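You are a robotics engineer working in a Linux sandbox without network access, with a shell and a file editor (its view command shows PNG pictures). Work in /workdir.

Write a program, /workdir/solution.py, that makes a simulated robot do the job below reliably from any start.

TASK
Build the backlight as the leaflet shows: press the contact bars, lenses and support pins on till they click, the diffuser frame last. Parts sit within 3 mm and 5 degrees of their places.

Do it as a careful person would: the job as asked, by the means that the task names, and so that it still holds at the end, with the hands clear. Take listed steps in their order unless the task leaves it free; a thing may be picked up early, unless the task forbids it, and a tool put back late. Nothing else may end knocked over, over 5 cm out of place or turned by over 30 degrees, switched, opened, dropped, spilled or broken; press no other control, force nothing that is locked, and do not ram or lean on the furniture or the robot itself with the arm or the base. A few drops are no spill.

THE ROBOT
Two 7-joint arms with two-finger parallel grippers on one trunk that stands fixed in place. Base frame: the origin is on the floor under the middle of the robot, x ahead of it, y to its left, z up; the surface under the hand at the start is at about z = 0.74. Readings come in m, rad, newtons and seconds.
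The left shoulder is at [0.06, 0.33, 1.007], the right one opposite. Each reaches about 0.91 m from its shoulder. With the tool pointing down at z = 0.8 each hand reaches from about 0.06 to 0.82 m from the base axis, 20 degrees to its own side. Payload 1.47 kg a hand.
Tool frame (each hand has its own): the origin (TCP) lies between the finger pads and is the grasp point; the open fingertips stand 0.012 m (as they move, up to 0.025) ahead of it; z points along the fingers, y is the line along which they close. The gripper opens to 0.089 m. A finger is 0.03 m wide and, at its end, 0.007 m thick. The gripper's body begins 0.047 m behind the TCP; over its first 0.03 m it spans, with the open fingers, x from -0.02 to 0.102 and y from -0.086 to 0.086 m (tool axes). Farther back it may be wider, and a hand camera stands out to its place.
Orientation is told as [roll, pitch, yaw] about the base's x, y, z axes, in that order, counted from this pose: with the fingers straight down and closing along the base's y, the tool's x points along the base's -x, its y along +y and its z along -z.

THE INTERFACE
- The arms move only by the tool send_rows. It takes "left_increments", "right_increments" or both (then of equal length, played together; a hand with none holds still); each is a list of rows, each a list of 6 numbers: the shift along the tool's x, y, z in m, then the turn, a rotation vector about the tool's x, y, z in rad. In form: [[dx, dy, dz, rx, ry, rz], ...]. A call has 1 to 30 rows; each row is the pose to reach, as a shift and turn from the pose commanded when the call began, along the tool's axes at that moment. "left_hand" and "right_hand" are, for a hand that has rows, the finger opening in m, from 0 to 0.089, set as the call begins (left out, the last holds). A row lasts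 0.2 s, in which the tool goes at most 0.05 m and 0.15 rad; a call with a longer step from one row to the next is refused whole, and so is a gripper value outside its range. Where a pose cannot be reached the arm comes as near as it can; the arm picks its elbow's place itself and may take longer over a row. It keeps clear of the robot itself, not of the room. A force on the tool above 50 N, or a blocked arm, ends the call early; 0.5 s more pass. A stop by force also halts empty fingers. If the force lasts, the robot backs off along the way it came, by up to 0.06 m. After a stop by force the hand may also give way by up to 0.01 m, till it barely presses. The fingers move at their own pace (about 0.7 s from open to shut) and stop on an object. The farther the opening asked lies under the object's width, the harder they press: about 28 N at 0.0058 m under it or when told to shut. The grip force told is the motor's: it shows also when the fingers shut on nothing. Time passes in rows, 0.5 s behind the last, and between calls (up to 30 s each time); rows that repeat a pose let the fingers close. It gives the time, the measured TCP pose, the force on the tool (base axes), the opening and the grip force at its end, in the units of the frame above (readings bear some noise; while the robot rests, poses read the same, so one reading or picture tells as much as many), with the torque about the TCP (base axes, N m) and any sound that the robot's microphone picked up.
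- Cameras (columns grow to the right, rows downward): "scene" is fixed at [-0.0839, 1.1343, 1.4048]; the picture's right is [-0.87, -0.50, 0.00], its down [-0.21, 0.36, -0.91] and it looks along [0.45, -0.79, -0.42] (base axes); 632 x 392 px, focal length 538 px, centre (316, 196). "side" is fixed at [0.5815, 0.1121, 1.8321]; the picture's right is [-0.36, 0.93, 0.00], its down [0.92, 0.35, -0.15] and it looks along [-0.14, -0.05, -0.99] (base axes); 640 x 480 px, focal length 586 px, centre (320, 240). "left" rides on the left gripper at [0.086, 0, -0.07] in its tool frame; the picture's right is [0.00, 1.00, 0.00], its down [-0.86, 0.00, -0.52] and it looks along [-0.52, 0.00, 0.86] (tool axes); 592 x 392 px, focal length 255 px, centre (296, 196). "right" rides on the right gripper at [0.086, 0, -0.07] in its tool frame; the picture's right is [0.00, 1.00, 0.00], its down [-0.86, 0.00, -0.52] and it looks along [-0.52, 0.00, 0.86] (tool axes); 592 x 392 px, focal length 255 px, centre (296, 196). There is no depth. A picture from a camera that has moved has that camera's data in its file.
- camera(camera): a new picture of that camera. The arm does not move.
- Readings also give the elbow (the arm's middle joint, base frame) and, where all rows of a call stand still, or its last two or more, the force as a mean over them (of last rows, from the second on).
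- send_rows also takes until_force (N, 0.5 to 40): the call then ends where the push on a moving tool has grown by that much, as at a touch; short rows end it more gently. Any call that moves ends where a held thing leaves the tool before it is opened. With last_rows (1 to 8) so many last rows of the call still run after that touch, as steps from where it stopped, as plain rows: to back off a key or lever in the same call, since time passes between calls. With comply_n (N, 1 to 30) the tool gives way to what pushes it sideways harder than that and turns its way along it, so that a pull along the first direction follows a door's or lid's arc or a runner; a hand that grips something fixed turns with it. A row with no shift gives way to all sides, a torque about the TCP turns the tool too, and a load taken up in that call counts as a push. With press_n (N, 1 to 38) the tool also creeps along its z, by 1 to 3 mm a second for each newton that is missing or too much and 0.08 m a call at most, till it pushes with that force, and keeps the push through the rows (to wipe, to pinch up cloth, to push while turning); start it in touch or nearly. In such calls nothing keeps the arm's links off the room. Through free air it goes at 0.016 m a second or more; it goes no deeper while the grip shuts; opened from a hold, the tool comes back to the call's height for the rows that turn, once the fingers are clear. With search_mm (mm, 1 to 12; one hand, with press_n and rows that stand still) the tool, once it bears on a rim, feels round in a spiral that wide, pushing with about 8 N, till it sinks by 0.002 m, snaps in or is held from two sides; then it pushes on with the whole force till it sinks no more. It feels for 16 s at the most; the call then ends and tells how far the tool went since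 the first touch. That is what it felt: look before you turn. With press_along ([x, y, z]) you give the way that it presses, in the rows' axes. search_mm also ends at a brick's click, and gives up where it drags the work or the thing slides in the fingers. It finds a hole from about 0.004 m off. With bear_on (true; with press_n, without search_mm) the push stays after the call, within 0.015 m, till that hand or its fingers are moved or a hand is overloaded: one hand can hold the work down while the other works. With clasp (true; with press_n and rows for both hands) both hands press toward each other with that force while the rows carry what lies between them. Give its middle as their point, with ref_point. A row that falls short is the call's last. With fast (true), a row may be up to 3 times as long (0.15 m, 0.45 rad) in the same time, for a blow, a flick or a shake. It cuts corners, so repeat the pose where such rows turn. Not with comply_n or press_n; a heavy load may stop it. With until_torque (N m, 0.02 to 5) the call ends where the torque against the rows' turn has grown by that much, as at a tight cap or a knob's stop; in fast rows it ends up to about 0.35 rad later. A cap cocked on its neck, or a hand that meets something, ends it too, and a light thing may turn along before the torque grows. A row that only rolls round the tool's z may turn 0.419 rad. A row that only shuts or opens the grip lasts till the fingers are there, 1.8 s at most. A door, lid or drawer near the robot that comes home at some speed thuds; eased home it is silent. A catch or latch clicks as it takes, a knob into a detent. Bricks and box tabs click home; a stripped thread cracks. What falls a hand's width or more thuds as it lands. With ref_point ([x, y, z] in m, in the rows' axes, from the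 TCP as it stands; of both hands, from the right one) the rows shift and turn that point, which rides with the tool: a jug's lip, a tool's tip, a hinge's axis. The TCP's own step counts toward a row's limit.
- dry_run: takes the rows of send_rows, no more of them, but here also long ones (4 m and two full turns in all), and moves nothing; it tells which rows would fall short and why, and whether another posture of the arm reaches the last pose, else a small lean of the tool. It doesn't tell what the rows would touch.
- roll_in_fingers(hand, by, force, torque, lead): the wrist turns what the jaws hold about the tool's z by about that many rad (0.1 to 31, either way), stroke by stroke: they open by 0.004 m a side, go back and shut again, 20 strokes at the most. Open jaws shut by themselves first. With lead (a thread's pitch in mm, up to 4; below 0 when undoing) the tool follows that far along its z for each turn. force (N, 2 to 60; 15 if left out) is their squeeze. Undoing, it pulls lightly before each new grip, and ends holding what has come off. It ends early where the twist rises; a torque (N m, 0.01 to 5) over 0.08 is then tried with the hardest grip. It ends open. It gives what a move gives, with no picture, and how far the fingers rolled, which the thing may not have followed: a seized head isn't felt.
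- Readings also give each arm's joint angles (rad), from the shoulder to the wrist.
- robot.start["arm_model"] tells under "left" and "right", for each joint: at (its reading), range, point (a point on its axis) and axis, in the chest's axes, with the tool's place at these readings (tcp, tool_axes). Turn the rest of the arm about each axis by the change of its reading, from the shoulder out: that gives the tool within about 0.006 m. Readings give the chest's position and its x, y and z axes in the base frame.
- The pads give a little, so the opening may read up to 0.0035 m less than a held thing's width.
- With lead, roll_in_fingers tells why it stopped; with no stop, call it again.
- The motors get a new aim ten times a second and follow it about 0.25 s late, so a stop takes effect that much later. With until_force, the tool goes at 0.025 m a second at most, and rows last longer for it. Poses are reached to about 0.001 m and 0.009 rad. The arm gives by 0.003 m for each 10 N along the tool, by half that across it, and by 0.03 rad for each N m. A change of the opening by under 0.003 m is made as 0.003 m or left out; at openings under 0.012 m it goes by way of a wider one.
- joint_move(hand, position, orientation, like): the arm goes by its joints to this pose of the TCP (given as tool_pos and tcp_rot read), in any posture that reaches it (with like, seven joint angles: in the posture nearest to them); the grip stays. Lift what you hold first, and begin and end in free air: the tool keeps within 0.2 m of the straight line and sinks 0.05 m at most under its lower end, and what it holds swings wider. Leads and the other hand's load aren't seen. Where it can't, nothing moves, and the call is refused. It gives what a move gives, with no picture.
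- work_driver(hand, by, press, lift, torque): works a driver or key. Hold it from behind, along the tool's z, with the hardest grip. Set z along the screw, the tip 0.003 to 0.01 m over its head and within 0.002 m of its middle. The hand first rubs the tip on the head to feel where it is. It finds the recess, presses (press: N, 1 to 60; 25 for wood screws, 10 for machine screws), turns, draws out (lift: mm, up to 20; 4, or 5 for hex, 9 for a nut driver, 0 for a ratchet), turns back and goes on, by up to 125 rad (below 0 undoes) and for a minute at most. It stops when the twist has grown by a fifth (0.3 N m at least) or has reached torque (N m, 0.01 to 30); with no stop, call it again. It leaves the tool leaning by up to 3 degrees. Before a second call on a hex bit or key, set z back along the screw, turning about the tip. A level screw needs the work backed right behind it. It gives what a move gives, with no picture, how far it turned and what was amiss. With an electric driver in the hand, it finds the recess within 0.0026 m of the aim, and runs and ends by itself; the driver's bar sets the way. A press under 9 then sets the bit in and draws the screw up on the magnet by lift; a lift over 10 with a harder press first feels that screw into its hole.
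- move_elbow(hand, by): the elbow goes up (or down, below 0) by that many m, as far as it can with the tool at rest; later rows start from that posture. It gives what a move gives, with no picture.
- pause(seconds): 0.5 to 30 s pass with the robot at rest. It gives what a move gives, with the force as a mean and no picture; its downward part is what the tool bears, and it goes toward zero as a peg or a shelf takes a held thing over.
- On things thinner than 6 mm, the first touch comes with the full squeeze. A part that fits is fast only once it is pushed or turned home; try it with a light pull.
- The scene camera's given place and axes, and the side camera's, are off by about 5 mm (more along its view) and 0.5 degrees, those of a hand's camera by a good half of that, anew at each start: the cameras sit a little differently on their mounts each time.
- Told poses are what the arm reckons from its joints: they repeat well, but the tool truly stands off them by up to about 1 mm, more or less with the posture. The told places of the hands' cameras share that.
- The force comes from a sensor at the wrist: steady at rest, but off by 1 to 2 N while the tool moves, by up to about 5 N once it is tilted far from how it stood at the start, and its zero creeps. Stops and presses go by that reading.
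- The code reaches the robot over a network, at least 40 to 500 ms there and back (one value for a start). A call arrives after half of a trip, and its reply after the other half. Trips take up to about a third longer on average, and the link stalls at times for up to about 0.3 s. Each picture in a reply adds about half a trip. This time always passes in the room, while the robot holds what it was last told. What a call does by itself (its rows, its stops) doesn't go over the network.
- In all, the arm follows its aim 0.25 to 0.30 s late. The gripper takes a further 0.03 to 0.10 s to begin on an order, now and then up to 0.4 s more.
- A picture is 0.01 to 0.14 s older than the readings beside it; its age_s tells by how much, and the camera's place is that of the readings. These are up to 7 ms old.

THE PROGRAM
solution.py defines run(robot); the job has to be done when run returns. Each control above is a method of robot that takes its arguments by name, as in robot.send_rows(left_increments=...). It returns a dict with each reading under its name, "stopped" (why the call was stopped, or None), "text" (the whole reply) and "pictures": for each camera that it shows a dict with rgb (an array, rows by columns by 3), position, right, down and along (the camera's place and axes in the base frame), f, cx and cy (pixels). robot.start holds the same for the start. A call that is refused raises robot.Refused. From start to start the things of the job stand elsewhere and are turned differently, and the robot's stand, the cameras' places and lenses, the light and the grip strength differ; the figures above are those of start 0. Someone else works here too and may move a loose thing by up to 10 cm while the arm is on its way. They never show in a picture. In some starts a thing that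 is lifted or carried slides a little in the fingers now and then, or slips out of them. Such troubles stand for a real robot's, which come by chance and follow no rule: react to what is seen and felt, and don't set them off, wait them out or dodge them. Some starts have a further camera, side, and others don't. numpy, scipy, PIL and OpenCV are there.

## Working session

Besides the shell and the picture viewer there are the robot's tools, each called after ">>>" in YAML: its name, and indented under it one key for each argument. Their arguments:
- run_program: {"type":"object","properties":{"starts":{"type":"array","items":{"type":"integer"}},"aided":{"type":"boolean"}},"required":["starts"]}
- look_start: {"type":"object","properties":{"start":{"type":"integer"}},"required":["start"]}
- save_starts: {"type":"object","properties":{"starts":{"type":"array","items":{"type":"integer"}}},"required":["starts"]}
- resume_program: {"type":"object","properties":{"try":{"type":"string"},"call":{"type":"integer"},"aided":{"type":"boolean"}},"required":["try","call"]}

Start 0 reads:
t: 0.0
left_tool_pos: [0.3975, 0.2382, 1.0939]
left_tcp_rot: [0.002, -0.002, 0.002]
left_force: [0.0, 0.0, 0.0]
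left_moment: [0.0, 0.0, 0.0]
left_grip_width: 0.0889
left_grip_force: 0.1
left_joint angles: [1.463, -0.74, -0.789, 2.061, -0.501, 1.642, -2.356]
left_elbow: [0.079, 0.503, 1.2481]
right_tool_pos: [0.3802, -0.0937, 1.0862]
right_tcp_rot: [0.0, 0.0, 0.0]
right_force: [0.0, 0.0, 0.0]
right_moment: [0.0, 0.0, 0.0]
right_grip_width: 0.0889
right_grip_force: 0.0
right_joint angles: [0.803, -0.274, -0.141, 1.981, -0.038, 1.433, -2.47]
right_elbow: [0.045, -0.3559, 1.303]
chest position: [0.0, 0.0001, 1.0069]
chest axes: [[1.0, 0.0, 0.0], [0.0, 1.0, 0.0], [0.0, 0.0, 1.0]]
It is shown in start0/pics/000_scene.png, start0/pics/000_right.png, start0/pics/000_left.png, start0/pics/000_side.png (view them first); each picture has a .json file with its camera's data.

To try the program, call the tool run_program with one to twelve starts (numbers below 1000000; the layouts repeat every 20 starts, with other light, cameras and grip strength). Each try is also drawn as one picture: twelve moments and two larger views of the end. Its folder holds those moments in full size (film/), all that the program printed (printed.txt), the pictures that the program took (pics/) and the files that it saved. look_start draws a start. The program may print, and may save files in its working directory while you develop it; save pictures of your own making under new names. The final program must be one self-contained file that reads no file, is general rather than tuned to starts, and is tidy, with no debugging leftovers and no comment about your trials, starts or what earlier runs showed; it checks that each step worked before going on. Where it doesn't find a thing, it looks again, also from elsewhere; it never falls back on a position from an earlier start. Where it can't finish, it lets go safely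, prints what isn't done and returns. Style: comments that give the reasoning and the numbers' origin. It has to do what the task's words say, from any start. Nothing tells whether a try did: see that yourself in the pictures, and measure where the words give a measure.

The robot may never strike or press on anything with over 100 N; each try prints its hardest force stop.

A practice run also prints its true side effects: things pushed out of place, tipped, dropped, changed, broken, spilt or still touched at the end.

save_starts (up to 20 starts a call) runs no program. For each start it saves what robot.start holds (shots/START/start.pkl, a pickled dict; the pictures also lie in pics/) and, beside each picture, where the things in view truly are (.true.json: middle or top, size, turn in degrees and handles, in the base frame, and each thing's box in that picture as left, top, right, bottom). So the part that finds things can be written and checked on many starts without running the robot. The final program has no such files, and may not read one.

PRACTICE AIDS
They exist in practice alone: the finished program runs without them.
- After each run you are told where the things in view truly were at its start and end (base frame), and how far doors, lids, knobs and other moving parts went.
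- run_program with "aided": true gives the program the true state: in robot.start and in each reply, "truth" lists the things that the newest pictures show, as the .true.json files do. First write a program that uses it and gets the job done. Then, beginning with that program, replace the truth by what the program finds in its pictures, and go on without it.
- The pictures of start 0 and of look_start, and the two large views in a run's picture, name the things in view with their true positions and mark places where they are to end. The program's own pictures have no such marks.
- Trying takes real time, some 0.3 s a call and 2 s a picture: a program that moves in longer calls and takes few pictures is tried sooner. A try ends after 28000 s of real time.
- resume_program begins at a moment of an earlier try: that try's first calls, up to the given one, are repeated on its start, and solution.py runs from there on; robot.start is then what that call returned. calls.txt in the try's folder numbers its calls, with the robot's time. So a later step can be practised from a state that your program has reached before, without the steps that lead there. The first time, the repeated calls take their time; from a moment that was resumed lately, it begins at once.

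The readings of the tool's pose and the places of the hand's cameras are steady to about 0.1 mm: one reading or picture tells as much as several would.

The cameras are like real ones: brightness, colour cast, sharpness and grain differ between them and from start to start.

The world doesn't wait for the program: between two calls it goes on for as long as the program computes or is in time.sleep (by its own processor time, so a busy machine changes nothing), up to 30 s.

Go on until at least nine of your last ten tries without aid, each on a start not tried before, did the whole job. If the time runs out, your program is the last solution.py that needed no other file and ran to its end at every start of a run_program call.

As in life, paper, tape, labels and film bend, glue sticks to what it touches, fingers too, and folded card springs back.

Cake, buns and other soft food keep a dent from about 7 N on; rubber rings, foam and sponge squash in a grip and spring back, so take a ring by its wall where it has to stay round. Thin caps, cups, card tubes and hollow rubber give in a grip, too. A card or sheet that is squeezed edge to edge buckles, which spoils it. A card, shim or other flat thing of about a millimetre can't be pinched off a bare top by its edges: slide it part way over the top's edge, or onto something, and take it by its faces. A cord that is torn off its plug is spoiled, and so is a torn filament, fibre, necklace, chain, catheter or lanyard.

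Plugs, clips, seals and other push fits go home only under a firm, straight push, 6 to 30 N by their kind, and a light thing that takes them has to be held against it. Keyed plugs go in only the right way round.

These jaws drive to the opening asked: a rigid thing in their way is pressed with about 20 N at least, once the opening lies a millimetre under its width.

```bash
cd /workdir; ls -laR . | head -60; cat start0/pics/*.json; nproc; free -g; python3 -V; pip list 2>/dev/null | head -50
```

```text
.:
total 16
drwxr-xr-x  4 agent agent 4096 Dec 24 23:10 .
drwxr-xr-x 22 root  root  4096 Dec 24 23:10 ..
drwxr-xr-x  2 agent agent 4096 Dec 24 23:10 pics
drwxr-xr-x  3 agent agent 4096 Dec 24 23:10 start0

./pics:
total 8
drwxr-xr-x 2 agent agent 4096 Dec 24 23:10 .
drwxr-xr-x 4 agent agent 4096 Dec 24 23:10 ..

./start0:
total 12
drwxr-xr-x 3 agent agent 4096 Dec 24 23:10 .
drwxr-xr-x 4 agent agent 4096 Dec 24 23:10 ..
drwxr-xr-x 2 agent agent 4096 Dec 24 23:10 pics

./start0/pics:
total 1392
drwxr-xr-x 2 agent agent   4096 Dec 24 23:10 .
drwxr-xr-x 3 agent agent   4096 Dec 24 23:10 ..
-rw-r--r-- 1 agent agent    193 Jan  1  1970 000_left.json
-rw-r--r-- 1 agent agent 276410 Jan  1  1970 000_left.png
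-rw-r--r-- 1 agent agent    198 Jan  1  1970 000_right.json
-rw-r--r-- 1 agent agent 302951 Jan  1  1970 000_right.png
-rw-r--r-- 1 agent agent    200 Jan  1  1970 000_scene.json
-rw-r--r-- 1 agent agent 343316 Jan  1  1970 000_scene.png
-rw-r--r-- 1 agent agent    198 Jan  1  1970 000_side.json
-rw-r--r-- 1 agent agent 471754 Jan  1  1970 000_side.png
{"position": [0.3106, 0.2395, 1.1639], "right": [-0.0008, 1.0, 0.0004], "down": [0.8553, 0.0004, 0.518], "along": [0.518, 0.0007, -0.8553], "f": 254.9, "cx": 296.0, "cy": 196.0, "age_s": 0.048}{"position": [0.2936, -0.0936, 1.1569], "right": [0.0003, 1.0, -0.0002], "down": [0.8563, -0.0002, 0.5165], "along": [0.5165, -0.0004, -0.8563], "f": 254.9, "cx": 296.0, "cy": 196.0, "age_s": 0.022}{"position": [-0.0839, 1.1343, 1.4048], "right": [-0.8683, -0.4961, 0.0], "down": [-0.2069, 0.3622, -0.9088], "along": [0.4508, -0.7891, -0.4171], "f": 538.5, "cx": 316.0, "cy": 196.0, "age_s": 0.038}{"position": [0.5815, 0.1121, 1.8321], "right": [-0.3581, 0.9337, 0.0], "down": [0.9229, 0.3539, -0.1516], "along": [-0.1416, -0.0543, -0.9884], "f": 585.7, "cx": 320.0, "cy": 240.0, "age_s": 0.051}2
               total        used        free      shared  buff/cache   available
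Mem:               3           0           3           0           0           3
Swap:              0           0           0
Python 3.13.15
```

View /workdir/start0/pics/000_scene.png

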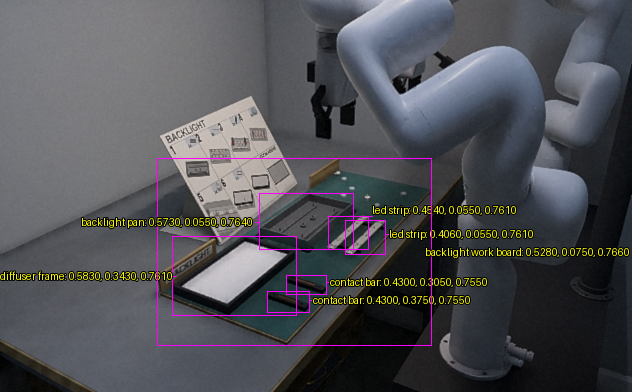

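View /workdir/start0/pics/000_right.png

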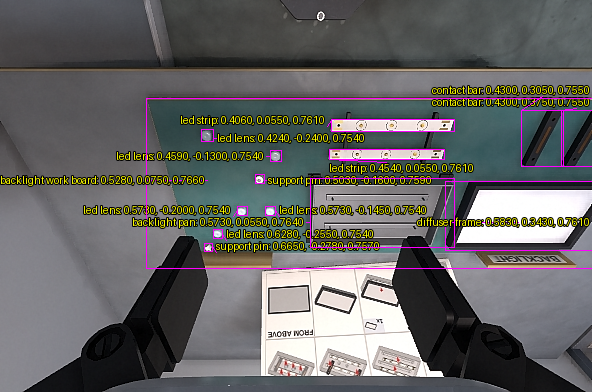

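View /workdir/start0/pics/000_left.png

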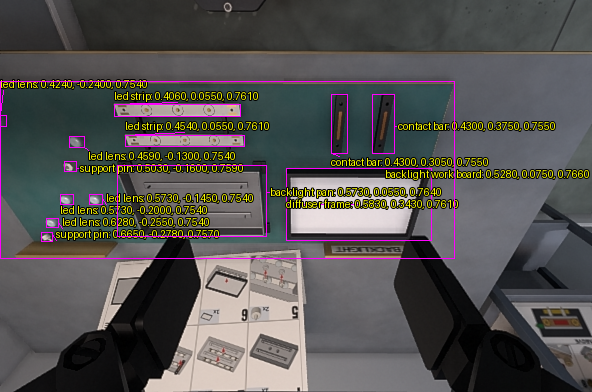

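View /workdir/start0/pics/000_side.png

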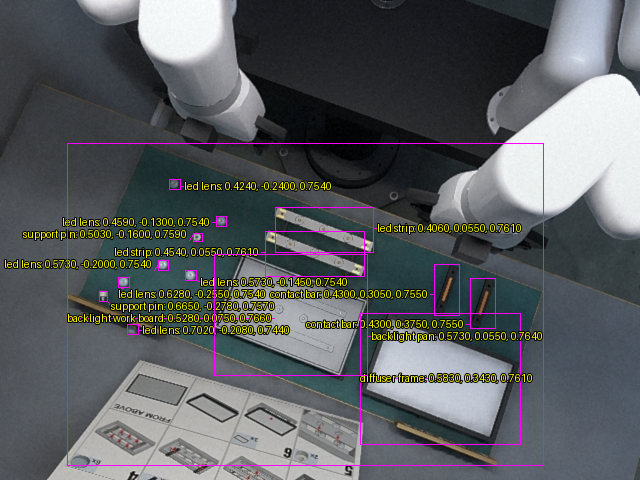

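>>> save_starts:
  starts: [0,1,2,3,4,5,6,7,8,9,10,11,12,13,14,15,16,17,18,19]

```text
shots/0: start.pkl, pics/000_scene.true.json, pics/000_right.true.json, pics/000_left.true.json, pics/000_side.true.json
shots/1: start.pkl, pics/000_scene.true.json, pics/000_right.true.json, pics/000_left.true.json, pics/000_side.true.json
shots/2: start.pkl, pics/000_scene.true.json, pics/000_right.true.json, pics/000_left.true.json, pics/000_side.true.json
shots/3: start.pkl, pics/000_scene.true.json, pics/000_right.true.json, pics/000_left.true.json, pics/000_side.true.json
shots/4: start.pkl, pics/000_scene.true.json, pics/000_right.true.json, pics/000_left.true.json, pics/000_side.true.json
shots/5: start.pkl, pics/000_scene.true.json, pics/000_right.true.json, pics/000_left.true.json, pics/000_side.true.json
shots/6: start.pkl, pics/000_scene.true.json, pics/000_right.true.json, pics/000_left.true.json, pics/000_side.true.json
shots/7: start.pkl, pics/000_scene.true.json, pics/000_right.true.json, pics/000_left.true.json, pics/000_side.true.json
shots/8: start.pkl, pics/000_scene.true.json, pics/000_right.true.json, pics/000_left.true.json, pics/000_side.true.json
shots/9: start.pkl, pics/000_scene.true.json, pics/000_right.true.json, pics/000_left.true.json, pics/000_side.true.json
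shots/10: start.pkl, pics/000_scene.true.json, pics/000_right.true.json, pics/000_left.true.json, pics/000_side.true.json
shots/11: start.pkl, pics/000_scene.true.json, pics/000_right.true.json, pics/000_left.true.json, pics/000_side.true.json
shots/12: start.pkl, pics/000_scene.true.json, pics/000_right.true.json, pics/000_left.true.json, pics/000_side.true.json
shots/13: start.pkl, pics/000_scene.true.json, pics/000_right.true.json, pics/000_left.true.json, pics/000_side.true.json
shots/14: start.pkl, pics/000_scene.true.json, pics/000_right.true.json, pics/000_left.true.json, pics/000_side.true.json
shots/15: start.pkl, pics/000_scene.true.json, pics/000_right.true.json, pics/000_left.true.json, pics/000_side.true.json
shots/16: start.pkl, pics/000_scene.true.json, pics/000_right.true.json, pics/000_left.true.json, pics/000_side.true.json
shots/17: start.pkl, pics/000_scene.true.json, pics/000_right.true.json, pics/000_left.true.json, pics/000_side.true.json
shots/18: start.pkl, pics/000_scene.true.json, pics/000_right.true.json, pics/000_left.true.json, pics/000_side.true.json
shots/19: start.pkl, pics/000_scene.true.json, pics/000_right.true.json, pics/000_left.true.json, pics/000_side.true.json
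```

```bash
cd /workdir; ls -la shots/0 shots/0/pics; cat shots/0/pics/000_side.true.json; python3 -c "
import pickle
s=pickle.load(open('shots/0/start.pkl','rb'))
for k,v in s.items():
    if k=='pictures':
        for c,p in v.items(): print(c,{a:(b if a!='rgb' else b.shape) for a,b in p.items()})
    else: print(k,v)
"; python3 -c "import numpy,scipy,cv2,PIL;print(numpy.__version__,scipy.__version__,cv2.__version__,PIL.__version__)"; python3 -c "import matplotlib; print(matplotlib.__version__)"; python3 -c "import skimage"; which gcc
```

```text
shots/0:
total 3004
drwxr-xr-x  3 agent agent    4096 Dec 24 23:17 .
drwxr-xr-x 22 agent agent    4096 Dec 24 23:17 ..
drwxr-xr-x  2 agent agent    4096 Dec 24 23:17 pics
-rw-r--r--  1 agent agent 3062194 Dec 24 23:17 start.pkl

shots/0/pics:
total 1388
drwxr-xr-x 2 agent agent   4096 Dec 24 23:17 .
drwxr-xr-x 3 agent agent   4096 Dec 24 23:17 ..
-rw-r--r-- 1 agent agent    193 Jan  1  1970 000_left.json
-rw-r--r-- 1 agent agent 262944 Jan  1  1970 000_left.png
-rw-r--r-- 1 agent agent   2543 Jan  1  1970 000_left.true.json
-rw-r--r-- 1 agent agent    198 Jan  1  1970 000_right.json
-rw-r--r-- 1 agent agent 290410 Jan  1  1970 000_right.png
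-rw-r--r-- 1 agent agent   2562 Jan  1  1970 000_right.true.json
-rw-r--r-- 1 agent agent    200 Jan  1  1970 000_scene.json
-rw-r--r-- 1 agent agent 350760 Jan  1  1970 000_scene.png
-rw-r--r-- 1 agent agent   2360 Jan  1  1970 000_scene.true.json
-rw-r--r-- 1 agent agent    198 Jan  1  1970 000_side.json
-rw-r--r-- 1 agent agent 469840 Jan  1  1970 000_side.png
-rw-r--r-- 1 agent agent   2590 Jan  1  1970 000_side.true.json
{"time_s": 0.0, "things": [{"name": "led strip", "centre": [0.406, 0.055, 0.761], "size": [0.19, 0.018, 0.004], "yaw": -90.0, "tilt": 0, "foot_top_z": [0.759, 0.763], "box": [275, 207, 373, 252]}, {"name": "led strip", "centre": [0.454, 0.055, 0.761], "size": [0.19, 0.018, 0.004], "yaw": -90.0, "tilt": 0, "foot_top_z": [0.759, 0.763], "box": [265, 231, 364, 276]}, {"name": "led lens", "centre": [0.573, -0.145, 0.754], "size": [0.018, 0.018, 0.009], "yaw": -90.0, "tilt": 0, "foot_top_z": [0.75, 0.759], "box": [185, 270, 196, 280]}, {"name": "led lens", "centre": [0.573, -0.2, 0.754], "size": [0.018, 0.018, 0.009], "yaw": -90.0, "tilt": 0, "foot_top_z": [0.75, 0.759], "box": [158, 260, 168, 270]}, {"name": "led lens", "centre": [0.702, -0.208, 0.744], "size": [0.018, 0.018, 0.009], "yaw": 15.0, "tilt": 0, "foot_top_z": [0.74, 0.749], "box": [127, 324, 138, 334]}, {"name": "led lens", "centre": [0.459, -0.13, 0.754], "size": [0.018, 0.018, 0.009], "yaw": 9.0, "tilt": 0, "foot_top_z": [0.75, 0.759], "box": [216, 216, 226, 226]}, {"name": "led lens", "centre": [0.424, -0.24, 0.754], "size": [0.018, 0.018, 0.009], "yaw": 147.0, "tilt": 0, "foot_top_z": [0.75, 0.759], "box": [169, 179, 180, 189]}, {"name": "led lens", "centre": [0.628, -0.255, 0.754], "size": [0.018, 0.018, 0.009], "yaw": -90.0, "tilt": 0, "foot_top_z": [0.75, 0.759], "box": [118, 277, 129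, 287]}, {"name": "support pin", "centre": [0.503, -0.16, 0.759], "size": [0.014, 0.014, 0.018], "yaw": -90.0, "tilt": 0, "foot_top_z": [0.75, 0.767], "box": [193, 233, 202, 241]}, {"name": "contact bar", "centre": [0.43, 0.375, 0.755], "size": [0.016, 0.092, 0.011], "yaw": -90.0, "tilt": 0, "foot_top_z": [0.75, 0.761], "box": [470, 278, 495, 328]}, {"name": "support pin", "centre": [0.665, -0.278, 0.757], "size": [0.014, 0.014, 0.018], "yaw": 21.0, "tilt": 90, "foot_top_z": [0.75, 0.764], "box": [99, 291, 107, 301]}, {"name": "contact bar", "centre": [0.43, 0.305, 0.755], "size": [0.016, 0.092, 0.011], "yaw": -90.0, "tilt": 0, "foot_top_z": [0.75, 0.761], "box": [434, 264, 459, 315]}, {"name": "diffuser frame", "centre": [0.583, 0.343, 0.761], "size": [0.248, 0.148, 0.022], "yaw": -90.0, "tilt": 0, "foot_top_z": [0.75, 0.772], "box": [360, 313, 520, 444]}, {"name": "backlight work board", "centre": [0.528, 0.075, 0.766], "size": [0.8, 0.32, 0.052], "yaw": -90.0, "tilt": 0, "foot_top_z": [0.74, 0.792], "box": [67, 143, 543, 465]}, {"name": "backlight pan", "centre": [0.573, 0.055, 0.764], "size": [0.24, 0.14, 0.028], "yaw": -90.0, "tilt": 0, "foot_top_z": [0.75, 0.778], "box": [214, 254, 367, 375]}]}stopped None
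text t: 0.0
left_tool_pos: [0.3975, 0.2382, 1.0939]
left_tcp_rot: [0.002, -0.002, 0.002]
left_force: [0.0, 0.0, 0.0]
left_moment: [0.0, 0.0, 0.0]
left_grip_width: 0.0889
left_grip_force: 0.1
left_joint angles: [1.463, -0.74, -0.789, 2.061, -0.501, 1.642, -2.356]
left_elbow: [0.079, 0.503, 1.2481]
right_tool_pos: [0.3802, -0.0937, 1.0862]
right_tcp_rot: [0.0, 0.0, 0.0]
right_force: [0.0, 0.0, 0.0]
right_moment: [0.0, 0.0, 0.0]
right_grip_width: 0.0889
right_grip_force: 0.0
right_joint angles: [0.803, -0.274, -0.141, 1.981, -0.038, 1.433, -2.47]
right_elbow: [0.045, -0.3559, 1.303]
chest position: [0.0, 0.0001, 1.0069]
chest axes: [[1.0, 0.0, 0.0], [0.0, 1.0, 0.0], [0.0, 0.0, 1.0]]
t 0.0
left_tool_pos [0.3975, 0.2382, 1.0939]
left_tcp_rot [0.002, -0.002, 0.002]
left_force [0.0, 0.0, 0.0]
left_moment [0.0, 0.0, 0.0]
left_grip_width 0.0889
left_grip_force 0.1
left_joint angles [1.463, -0.74, -0.789, 2.061, -0.501, 1.642, -2.356]
left_elbow [0.079, 0.503, 1.2481]
right_tool_pos [0.3802, -0.0937, 1.0862]
right_tcp_rot [0.0, 0.0, 0.0]
right_force [0.0, 0.0, 0.0]
right_moment [0.0, 0.0, 0.0]
right_grip_width 0.0889
right_grip_force 0.0
right_joint angles [0.803, -0.274, -0.141, 1.981, -0.038, 1.433, -2.47]
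right_elbow [0.045, -0.3559, 1.303]
chest position [0.0, 0.0001, 1.0069]
chest axes [[1.0, 0.0, 0.0], [0.0, 1.0, 0.0], [0.0, 0.0, 1.0]]
scene {'position': array([-0.0839,  1.1343,  1.4048]), 'right': array([-0.8683, -0.4961,  0.    ]), 'down': array([-0.2069,  0.3622, -0.9088]), 'along': array([ 0.4508, -0.7891, -0.4171]), 'f': 538.5, 'cx': 316.0, 'cy': 196.0, 'age_s': 0.038, 'rgb': (392, 632, 3)}
right {'position': array([ 0.2936, -0.0936,  1.1569]), 'right': array([ 3.e-04,  1.e+00, -2.e-04]), 'down': array([ 8.563e-01, -2.000e-04,  5.165e-01]), 'along': array([ 5.165e-01, -4.000e-04, -8.563e-01]), 'f': 254.9, 'cx': 296.0, 'cy': 196.0, 'age_s': 0.022, 'rgb': (392, 592, 3)}
left {'position': array([0.3106, 0.2395, 1.1639]), 'right': array([-8.e-04,  1.e+00,  4.e-04]), 'down': array([8.553e-01, 4.000e-04, 5.180e-01]), 'along': array([ 5.180e-01,  7.000e-04, -8.553e-01]), 'f': 254.9, 'cx': 296.0, 'cy': 196.0, 'age_s': 0.048, 'rgb': (392, 592, 3)}
side {'position': array([0.5815, 0.1121, 1.8321]), 'right': array([-0.3581,  0.9337,  0.    ]), 'down': array([ 0.9229,  0.3539, -0.1516]), 'along': array([-0.1416, -0.0543, -0.9884]), 'f': 585.7, 'cx': 320.0, 'cy': 240.0, 'age_s': 0.051, 'rgb': (480, 640, 3)}
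arm_model {'left': {'at': [1.46224, -0.73985, -0.78819, 2.06071, -0.50161, 1.64235, -2.35637], 'range': [[-3.05433, 3.05433], [-2.02458, 2.05949], [-3.05433, 3.05433], [-0.05236, 3.15905], [-3.05433, 3.05433], [-1.65806, 3.10669], [-3.05433, 3.05433]], 'point': [[0.06, 0.33, 0.0], [0.06, 0.33, 0.0], [0.0386, 0.5264, 0.2164], [0.0786, 0.5032, 0.2414], [0.3432, 0.2917, 0.3339], [0.3432, 0.2917, 0.3339], [0.3972, 0.2381, 0.2369]], 'axis': [[0.0, 0.0, -1.0], [0.9941, 0.1083, 0.0], [0.073, -0.6702, -0.7386], [0.6443, 0.597, -0.478], [-0.7061, 0.7044, -0.072], [0.7062, 0.708, 0.0018], [-0.0015, -0.001, 1.0]], 'slides': [False, False, False, False, False, False, False], 'tcp': [0.3974, 0.2383, 0.0871], 'tool_axes': [[-1.0, -0.0011, -0.0015], [-0.0011, 1.0, 0.001], [0.0015, 0.001, -1.0]]}, 'right': {'at': [0.80233, -0.27454, -0.14137, 1.98025, -0.03857, 1.43326, -2.46999], 'range': [[-3.05433, 3.05433], [-2.02458, 2.05949], [-3.05433, 3.05433], [-0.05236, 3.15905], [-3.05433, 3.05433], [-1.65806, 3.10669], [-3.05433, 3.05433]], 'point': [[0.06, -0.33, 0.0], [0.06, -0.33, 0.0], [0.0048, -0.3871, 0.282], [0.0449, -0.3563, 0.2961], [0.3207, -0.141, 0.3259], [0.3207, -0.141, 0.3259], [0.3802, -0.0937, 0.2289]], 'axis': [[0.0, 0.0, 1.0], [-0.719, 0.695, 0.0], [-0.1884, -0.1949, 0.9626], [-0.6175, 0.7856, 0.0382], [0.7755, 0.6162, -0.1371], [-0.6221, 0.7829, 0.0001], [-0.0001, 0.0001, -1.0]], 'slides': [False, False, False, False, False, False, False], 'tcp': [0.3802, -0.0937, 0.0791], 'tool_axes': [[-1.0, 0.0002, 0.0001], [0.0002, 1.0, 0.0001], [-0.0001, 0.0001, -1.0]]}}
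2.3.5 1.16.1 4.12.0 12.3.0Traceback (most recent call last):
  File "<string>", line 1, in <module>
    import matplotlib; print(matplotlib.__version__)
    ^^^^^^^^^^^^^^^^^
ModuleNotFoundError: No module named 'matplotlib'
Traceback (most recent call last):
  File "<string>", line 1, in <module>
    import skimage
ModuleNotFoundError: No module named 'skimage'
which: no gcc in (/usr/local/sbin:/usr/local/bin:/usr/sbin:/usr/bin:/sbin:/bin)
```

```bash
cd /workdir; cat > lst.py <<'E'
import json,glob,pickle
for s in range(20):
    st=pickle.load(open(f'shots/{s}/start.pkl','rb'))
    print('==',s,list(st['pictures']),st['left_tool_pos'],st['right_tool_pos'],st['left_tcp_rot'],st['right_tcp_rot'],st['chest position'], st['pictures']['left']['f'],st['pictures']['left']['rgb'].shape)
    T={}
    for f in glob.glob(f'shots/{s}/pics/*.true.json'):
        for t in json.load(open(f))['things']:
            T[(t['name'],tuple(t['centre']))]=t
    if s<6:
      for k in sorted(T):
        t=T[k]; print('  ',t['name'],t['centre'],t['size'],t['yaw'],t['tilt'],{a:b for a,b in t.items() if a not in('name','centre','size','yaw','tilt','box','foot_top_z')})
E
python3 lst.py
```

```text
== 0 ['scene', 'right', 'left', 'side'] [0.3975, 0.2382, 1.0939] [0.3802, -0.0937, 1.0862] [0.002, -0.002, 0.002] [0.0, 0.0, 0.0] [0.0, 0.0001, 1.0069] 254.9 (392, 592, 3)
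   backlight pan [0.573, 0.055, 0.764] [0.24, 0.14, 0.028] -90.0 0 {}
   backlight work board [0.528, 0.075, 0.766] [0.8, 0.32, 0.052] -90.0 0 {}
   contact bar [0.43, 0.305, 0.755] [0.016, 0.092, 0.011] -90.0 0 {}
   contact bar [0.43, 0.375, 0.755] [0.016, 0.092, 0.011] -90.0 0 {}
   diffuser frame [0.583, 0.343, 0.761] [0.248, 0.148, 0.022] -90.0 0 {}
   led lens [0.424, -0.24, 0.754] [0.018, 0.018, 0.009] 147.0 0 {}
   led lens [0.459, -0.13, 0.754] [0.018, 0.018, 0.009] 9.0 0 {}
   led lens [0.573, -0.2, 0.754] [0.018, 0.018, 0.009] -90.0 0 {}
   led lens [0.573, -0.145, 0.754] [0.018, 0.018, 0.009] -90.0 0 {}
   led lens [0.628, -0.255, 0.754] [0.018, 0.018, 0.009] -90.0 0 {}
   led lens [0.702, -0.208, 0.744] [0.018, 0.018, 0.009] 15.0 0 {}
   led strip [0.406, 0.055, 0.761] [0.19, 0.018, 0.004] -90.0 0 {}
   led strip [0.454, 0.055, 0.761] [0.19, 0.018, 0.004] -90.0 0 {}
   support pin [0.503, -0.16, 0.759] [0.014, 0.014, 0.018] -90.0 0 {}
   support pin [0.665, -0.278, 0.757] [0.014, 0.014, 0.018] 21.0 90 {}
== 1 ['scene', 'right', 'left', 'side'] [0.4277, 0.1762, 1.0565] [0.376, -0.1093, 1.0894] [-0.002, 0.002, 0.002] [0.002, 0.0, -0.002] [-0.0001, -0.0001, 1.007] 254.9 (392, 592, 3)
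   backlight leaflet [0.726, 0.032, 0.873] [0.42, 0.193, 0.265] -87.0 0 {}
   backlight pan [0.473, 0.005, 0.764] [0.24, 0.14, 0.028] -90.0 0 {}
   backlight work board [0.428, 0.025, 0.766] [0.8, 0.32, 0.052] -90.0 0 {}
   contact bar [0.329, 0.232, 0.755] [0.016, 0.092, 0.011] 98.0 0 {}
   contact bar [0.356, 0.399, 0.755] [0.016, 0.092, 0.011] -81.0 0 {}
   diffuser frame [0.504, 0.341, 0.761] [0.248, 0.148, 0.022] -91.0 0 {}
   led lens [0.352, -0.152, 0.754] [0.018, 0.018, 0.009] 115.0 0 {}
   led lens [0.473, -0.25, 0.754] [0.018, 0.018, 0.009] -90.0 0 {}
   led lens [0.473, -0.195, 0.754] [0.018, 0.018, 0.009] -90.0 0 {}
   led lens [0.528, -0.305, 0.754] [0.018, 0.018, 0.009] -90.0 0 {}
   led lens [0.578, -0.389, 0.744] [0.018, 0.018, 0.009] -131.0 0 {}
   led lens [0.6, -0.276, 0.744] [0.018, 0.018, 0.009] 52.0 0 {}
   led strip [0.306, 0.005, 0.761] [0.19, 0.018, 0.004] -90.0 0 {}
   led strip [0.354, 0.005, 0.761] [0.19, 0.018, 0.004] -90.0 0 {}
   support pin [0.314, -0.274, 0.757] [0.014, 0.014, 0.018] 68.0 90 {}
   support pin [0.403, -0.21, 0.759] [0.014, 0.014, 0.018] -90.0 0 {}
== 2 ['scene', 'right', 'left', 'side'] [0.3748, 0.115, 1.0775] [0.4101, -0.2136, 1.0336] [0.0, 0.0, 0.002] [0.0, 0.0, 0.001] [0.0002, 0.0, 1.007] 254.9 (392, 592, 3)
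   backlight pan [0.523, -0.045, 0.764] [0.24, 0.14, 0.028] -90.0 0 {}
   backlight work board [0.478, -0.025, 0.766] [0.8, 0.32, 0.052] -90.0 0 {}
   contact bar [0.35, 0.163, 0.755] [0.016, 0.092, 0.011] -90.0 0 {}
   contact bar [0.38, 0.275, 0.755] [0.016, 0.092, 0.011] -90.0 0 {}
   diffuser frame [0.533, 0.243, 0.761] [0.248, 0.148, 0.022] -90.0 0 {}
   led lens [0.337, -0.286, 0.754] [0.018, 0.018, 0.009] -161.0 0 {}
   led lens [0.377, -0.177, 0.754] [0.018, 0.018, 0.009] 36.0 0 {}
   led lens [0.523, -0.3, 0.754] [0.018, 0.018, 0.009] -90.0 0 {}
   led lens [0.523, -0.245, 0.754] [0.018, 0.018, 0.009] -90.0 0 {}
   led lens [0.578, -0.355, 0.754] [0.018, 0.018, 0.009] -90.0 0 {}
   led lens [0.724, -0.373, 0.744] [0.018, 0.018, 0.009] 62.0 0 {}
   led strip [0.356, -0.045, 0.761] [0.19, 0.018, 0.004] -90.0 0 {}
   led strip [0.404, -0.045, 0.761] [0.19, 0.018, 0.004] -90.0 0 {}
   support pin [0.453, -0.26, 0.759] [0.014, 0.014, 0.018] -90.0 0 {}
   support pin [0.605, -0.457, 0.747] [0.014, 0.014, 0.018] 60.0 90 {}
== 3 ['scene', 'right', 'left', 'side'] [0.3875, 0.0559, 1.0972] [0.3974, -0.2377, 1.0571] [0.002, 0.0, 0.0] [0.0, 0.0, 0.0] [-0.0001, -0.0, 1.007] 254.9 (392, 592, 3)
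   backlight leaflet [0.737, -0.059, 0.873] [0.42, 0.193, 0.265] -84.0 0 {}
   backlight pan [0.473, -0.095, 0.764] [0.24, 0.14, 0.028] -90.0 0 {}
   backlight work board [0.428, -0.075, 0.766] [0.8, 0.32, 0.052] -90.0 0 {}
   contact bar [0.33, 0.155, 0.755] [0.016, 0.092, 0.011] -90.0 0 {}
   contact bar [0.33, 0.225, 0.755] [0.016, 0.092, 0.011] -90.0 0 {}
   diffuser frame [0.483, 0.193, 0.761] [0.248, 0.148, 0.022] -90.0 0 {}
   led lens [0.317, -0.316, 0.754] [0.018, 0.018, 0.009] 131.0 0 {}
   led lens [0.473, -0.35, 0.754] [0.018, 0.018, 0.009] -90.0 0 {}
   led lens [0.473, -0.295, 0.754] [0.018, 0.018, 0.009] -90.0 0 {}
   led lens [0.528, -0.405, 0.754] [0.018, 0.018, 0.009] -90.0 0 {}
   led lens [0.563, -0.469, 0.754] [0.018, 0.018, 0.009] -27.0 0 {}
   led lens [0.563, -0.351, 0.754] [0.018, 0.018, 0.009] 89.0 0 {}
   led strip [0.306, -0.095, 0.761] [0.19, 0.018, 0.004] -90.0 0 {}
   led strip [0.354, -0.095, 0.761] [0.19, 0.018, 0.004] -90.0 0 {}
   support pin [0.403, -0.31, 0.759] [0.014, 0.014, 0.018] -90.0 0 {}
   support pin [0.434, -0.338, 0.757] [0.014, 0.014, 0.018] 39.0 90 {}
== 4 ['scene', 'right', 'left', 'side'] [0.4413, 0.14, 0.9979] [0.4121, -0.209, 1.0762] [0.0, 0.0, 0.002] [0.002, 0.0, 0.002] [-0.0, 0.0001, 1.0072] 254.9 (392, 592, 3)
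   backlight leaflet [0.741, 0.048, 0.873] [0.42, 0.193, 0.265] -81.0 0 {}
   backlight pan [0.473, -0.045, 0.764] [0.24, 0.14, 0.028] -90.0 0 {}
   backlight work board [0.428, -0.025, 0.766] [0.8, 0.32, 0.052] -90.0 0 {}
   contact bar [0.33, 0.205, 0.755] [0.016, 0.092, 0.011] -90.0 0 {}
   contact bar [0.33, 0.275, 0.755] [0.016, 0.092, 0.011] -90.0 0 {}
   diffuser frame [0.483, 0.243, 0.761] [0.248, 0.148, 0.022] -90.0 0 {}
   led lens [0.473, -0.3, 0.754] [0.018, 0.018, 0.009] -90.0 0 {}
   led lens [0.473, -0.245, 0.754] [0.018, 0.018, 0.009] -90.0 0 {}
   led lens [0.479, -0.193, 0.754] [0.018, 0.018, 0.009] -107.0 0 {}
   led lens [0.528, -0.355, 0.754] [0.018, 0.018, 0.009] -90.0 0 {}
   led lens [0.561, -0.304, 0.754] [0.018, 0.018, 0.009] -84.0 0 {}
   led lens [0.569, -0.413, 0.754] [0.018, 0.018, 0.009] -175.0 0 {}
   led strip [0.306, -0.045, 0.761] [0.19, 0.018, 0.004] -90.0 0 {}
   led strip [0.354, -0.045, 0.761] [0.19, 0.018, 0.004] -90.0 0 {}
   support pin [0.28, -0.282, 0.757] [0.014, 0.014, 0.018] -176.0 90 {}
   support pin [0.403, -0.26, 0.759] [0.014, 0.014, 0.018] -90.0 0 {}
== 5 ['scene', 'right', 'left', 'side'] [0.3884, 0.0478, 1.0944] [0.3744, -0.2726, 1.0813] [-0.002, -0.002, 0.0] [0.0, 0.0, 0.0] [-0.0, -0.0, 1.007] 254.9 (392, 592, 3)
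   backlight leaflet [0.727, -0.155, 0.873] [0.42, 0.193, 0.265] -94.0 0 {}
   backlight pan [0.473, -0.145, 0.764] [0.24, 0.14, 0.028] -90.0 0 {}
   backlight work board [0.428, -0.125, 0.766] [0.8, 0.32, 0.052] -90.0 0 {}
   contact bar [0.33, 0.105, 0.755] [0.016, 0.092, 0.011] -90.0 0 {}
   contact bar [0.33, 0.175, 0.755] [0.016, 0.092, 0.011] -90.0 0 {}
   diffuser frame [0.483, 0.143, 0.761] [0.248, 0.148, 0.022] -90.0 0 {}
   led lens [0.303, -0.382, 0.754] [0.018, 0.018, 0.009] -163.0 0 {}
   led lens [0.43, -0.322, 0.754] [0.018, 0.018, 0.009] -108.0 0 {}
   led lens [0.473, -0.4, 0.754] [0.018, 0.018, 0.009] -90.0 0 {}
   led lens [0.473, -0.345, 0.754] [0.018, 0.018, 0.009] -90.0 0 {}
   led lens [0.528, -0.455, 0.754] [0.018, 0.018, 0.009] -90.0 0 {}
   led lens [0.601, -0.416, 0.744] [0.018, 0.018, 0.009] 34.0 0 {}
   led strip [0.306, -0.145, 0.761] [0.19, 0.018, 0.004] -90.0 0 {}
   led strip [0.354, -0.145, 0.761] [0.19, 0.018, 0.004] -90.0 0 {}
   support pin [0.403, -0.36, 0.759] [0.014, 0.014, 0.018] -90.0 0 {}
   support pin [0.563, -0.388, 0.757] [0.014, 0.014, 0.018] -124.0 90 {}
== 6 ['scene', 'right', 'left', 'side'] [0.3801, 0.0904, 1.0695] [0.4156, -0.2774, 1.0524] [0.002, 0.0, 0.0] [-0.003, 0.0, -0.001] [0.0001, -0.0001, 1.007] 254.9 (392, 592, 3)
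== 7 ['scene', 'right', 'left', 'side'] [0.427, 0.1793, 1.0278] [0.2816, -0.5218, 1.0791] [0.0, 0.0, 0.0] [0.002, 0.002, 0.0] [-0.0002, -0.0, 1.0068] 254.9 (392, 592, 3)
== 8 ['scene', 'right', 'left', 'side'] [0.3706, 0.1267, 1.0849] [0.4821, -0.3464, 0.999] [0.0, 0.0, 0.002] [0.0, 0.0, 0.002] [0.0001, -0.0001, 1.0073] 254.9 (392, 592, 3)
== 9 ['scene', 'right', 'left', 'side'] [0.4265, 0.1801, 1.0392] [0.4235, -0.187, 1.0272] [0.0, 0.0, 0.0] [0.0, 0.0, 0.0] [0.0001, -0.0001, 1.007] 254.9 (392, 592, 3)
== 10 ['scene', 'right', 'left', 'side'] [0.376, 0.1108, 1.0857] [0.5761, -0.3074, 1.013] [0.0, 0.0, 0.0] [0.0, -0.002, 0.0] [0.0, 0.0002, 1.007] 254.9 (392, 592, 3)
== 11 ['scene', 'right', 'left', 'side'] [0.4466, 0.1223, 1.0586] [0.4189, -0.1969, 1.034] [0.0, 0.0, 0.002] [0.0, 0.0, 0.001] [-0.0, -0.0, 1.0071] 254.9 (392, 592, 3)
== 12 ['scene', 'right', 'left', 'side'] [0.4501, 0.1071, 1.0022] [0.542, -0.3575, 1.034] [0.0, 0.0, 0.0] [0.0, -0.002, 0.0] [0.0001, -0.0001, 1.007] 254.9 (392, 592, 3)
== 13 ['scene', 'right', 'left', 'side'] [0.3873, 0.0563, 1.0642] [0.4506, -0.3651, 1.0041] [-0.002, 0.0, 0.0] [0.0, 0.0, 0.0] [0.0001, 0.0, 1.007] 254.9 (392, 592, 3)
== 14 ['scene', 'right', 'left', 'side'] [0.3911, 0.0257, 1.071] [0.4063, -0.3858, 1.0815] [-0.002, -0.002, 0.002] [0.0, -0.001, 0.0] [0.0, -0.0001, 1.0071] 254.9 (392, 592, 3)
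== 15 ['scene', 'right', 'left', 'side'] [0.4539, 0.0891, 1.0352] [0.4196, -0.1951, 1.0796] [0.0, 0.0, 0.002] [0.0, -0.003, 0.003] [-0.0001, -0.0001, 1.0069] 254.9 (392, 592, 3)
== 16 ['scene', 'right', 'left', 'side'] [0.4412, 0.1391, 1.0346] [0.4909, -0.2866, 0.9897] [0.0, 0.0, 0.0] [0.0, 0.0, 0.0] [-0.0002, 0.0, 1.0072] 254.9 (392, 592, 3)
== 17 ['scene', 'right', 'left', 'side'] [0.3756, 0.1121, 1.0802] [0.4935, -0.3757, 1.0177] [0.0, 0.0, 0.0] [0.0, 0.002, 0.0] [0.0001, 0.0001, 1.007] 254.9 (392, 592, 3)
== 18 ['scene', 'right', 'left', 'side'] [0.4038, 0.2249, 1.0683] [0.3795, -0.0976, 1.0858] [0.0, 0.0, 0.0] [0.0, 0.0, 0.0] [0.0, 0.0002, 1.007] 254.9 (392, 592, 3)
== 19 ['scene', 'right', 'left', 'side'] [0.3953, 0.2407, 1.0426] [0.4372, -0.1506, 1.0426] [0.002, 0.0, 0.002] [0.0, 0.0, 0.002] [0.0001, 0.0001, 1.0069] 254.9 (392, 592, 3)
```

```bash
cd /workdir; cat > lst.py <<'E'
import json,glob,pickle
import numpy as np
from PIL import Image
for s in range(20):
    st=pickle.load(open(f'shots/{s}/start.pkl','rb'))
    T={}
    for f in glob.glob(f'shots/{s}/pics/*.true.json'):
        for t in json.load(open(f))['things']:
            T[(t['name'],tuple(t['centre']))]=t
    pan=[t for k,t in T.items() if k[0]=='backlight pan'][0]
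    o=np.array(pan['centre'])
    out=f"{s} pan{pan['centre'][:2]} y{pan['yaw']:.0f} "
    for k in sorted(T):
        t=T[k]
        if k[0] in('backlight pan','backlight work board'): continue
        d=np.round((np.array(t['centre'])-o)*1000).astype(int)
        n=k[0].split()[-1]
        if n=='lens' and t['yaw']==-90: continue
        if n=='strip' and t['yaw']==-90 and d[1]==0 and d[0] in(-167,-119): continue
        out+=f"|{n} {d[0]},{d[1]}"+(' T' if t['foot_top_z'][0]<.745 and n!='leaflet' else '')+(f" y{t['yaw']:.0f}" if n!='lens' else '')+(f" t{t['tilt']}" if t['tilt'] else '')
    print(out)
for cam,sz in (('side',(400,300)),('scene',(400,248))):
  W=Image.new('RGB',(sz[0]*4,sz[1]*5))
  for s in range(20):
    im=Image.open(f'shots/{s}/pics/000_{cam}.png').resize(sz,Image.LANCZOS)
    W.paste(im,(sz[0]*(s%4),sz[1]*(s//4)))
  W.save(f'pics/all_{cam}.png')
E
python3 lst.py
```

```text
0 pan[0.573, 0.055] y-90 |bar -143,250 y-90|bar -143,320 y-90|frame 10,288 y-90|lens -149,-295|lens -114,-185|lens 129,-263 T|pin -70,-215 y-90|pin 92,-333 y21 t90
1 pan[0.473, 0.005] y-90 |leaflet 253,27 y-87|bar -144,227 y98|bar -117,394 y-81|frame 31,336 y-91|lens -121,-157|lens 105,-394 T|lens 127,-281 T|pin -159,-279 y68 t90|pin -70,-215 y-90
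2 pan[0.523, -0.045] y-90 |bar -173,208 y-90|bar -143,320 y-90|frame 10,288 y-90|lens -186,-241|lens -146,-132|lens 201,-328 T|pin -70,-215 y-90|pin 82,-412 T y60 t90
3 pan[0.473, -0.095] y-90 |leaflet 264,36 y-84|bar -143,250 y-90|bar -143,320 y-90|frame 10,288 y-90|lens -156,-221|lens 90,-374|lens 90,-256|pin -70,-215 y-90|pin -39,-243 y39 t90
4 pan[0.473, -0.045] y-90 |leaflet 268,93 y-81|bar -143,250 y-90|bar -143,320 y-90|frame 10,288 y-90|lens 6,-148|lens 88,-259|lens 96,-368|pin -193,-237 y-176 t90|pin -70,-215 y-90
5 pan[0.473, -0.145] y-90 |leaflet 254,-10 y-94|bar -143,250 y-90|bar -143,320 y-90|frame 10,288 y-90|lens -170,-237|lens -43,-177|lens 128,-271 T|pin -70,-215 y-90|pin 90,-243 y-124 t90
6 pan[0.623, -0.145] y-90 |bar -143,250 y-90|bar -143,320 y-90|frame 10,288 y-90|lens 27,-163|lens 128,-380 T|lens 129,-316 T|pin -70,-215 y-90|pin 86,-295 y-161 t90
7 pan[0.623, 0.005] y-90 |bar -143,320 y-90|bar -142,219 y-91|frame 10,288 y-90|lens -165,-225|lens -161,-262|lens 91,-298|pin -120,-285 y-63 t90|pin -70,-215 y-90
8 pan[0.623, -0.095] y-90 |bar -143,320 y-90|bar -140,219 y99|frame 10,288 y-90|lens -148,-255|lens 134,-89 T|pin -157,-315 y-158 t90|pin -70,-215 y-90
9 pan[0.573, 0.005] y-90 |bar -149,394 y-100|bar -143,250 y-90|frame 10,288 y-90|lens 87,-258|lens 142,-108 T t180|pin -174,-288 y-152 t90|pin -70,-215 y-90
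10 pan[0.473, -0.095] y-90 |leaflet 266,83 y-81|bar -143,250 y-90|bar -143,320 y-90|frame 10,288 y-90|lens -132,-294|lens -36,-194|lens 91,-280|pin -70,-285 y-90|pin -70,-215 y-90
11 pan[0.473, -0.045] y-90 |leaflet 247,-67 y-89|bar -143,250 y-90|bar -143,320 y-90|frame 10,288 y-90|lens -140,-276|lens 87,-360|lens 98,-192|pin -70,-285 y-90|pin -70,-215 y-90
12 pan[0.523, -0.045] y-90 |leaflet 266,87 y-93|bar -143,250 y-90|bar -143,320 y-90|frame 10,288 y-90|lens -72,-160|lens 84,-406 T t180|lens 92,-305|pin -70,-215 y-90
13 pan[0.523, -0.145] y-90 |bar -143,250 y-90|bar -143,320 y-90|frame 10,288 y-90|lens -167,-303|lens -158,-208|lens 88,-251|pin -123,-294 y103 t90|pin -70,-215 y-90
14 pan[0.473, -0.145] y-90 |leaflet 268,23 y-91|bar -143,250 y-90|bar -143,320 y-90|frame 10,288 y-90|lens -199,-161|lens -149,-281|lens 127,-316 T|pin -70,-285 y-90|pin -70,-215 y-90
15 pan[0.423, -0.045] y-90 |leaflet 261,97 y-89|bar -143,250 y-90|bar -143,320 y-90|frame 10,288 y-90|lens -132,-300|lens 96,-339|lens 135,-121 T|pin -70,-215 y-90|pin 94,-254 y93 t90
16 pan[0.473, -0.095] y-90 |leaflet 257,64 y-93|bar -143,250 y-90|bar -143,320 y-90|frame 10,288 y-90|lens -122,-298|lens 87,-275|lens 111,-127|pin -156,-281 y57 t90|pin -70,-215 y-90
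17 pan[0.473, -0.095] y-90 |leaflet 268,-25 y-95|bar -143,250 y-90|bar -143,320 y-90|frame 10,288 y-90|lens 77,-246|lens 97,-386 T t56|lens 101,-119|pin -148,-242 y-117 t90|pin -70,-215 y-90
18 pan[0.623, 0.055] y-90 |bar -143,250 y-90|bar -143,320 y-90|frame 10,288 y-90|lens -171,-162|lens 93,-306|lens 128,-325 T|pin -187,-248 y133 t90|pin -70,-215 y-90
19 pan[0.423, 0.005] y-90 |leaflet 267,-29 y-89|bar -143,250 y-90|bar -135,392 y97|frame 10,288 y-90|lens -122,-181|lens 82,-233|lens 93,-346|pin -70,-215 y-90
```

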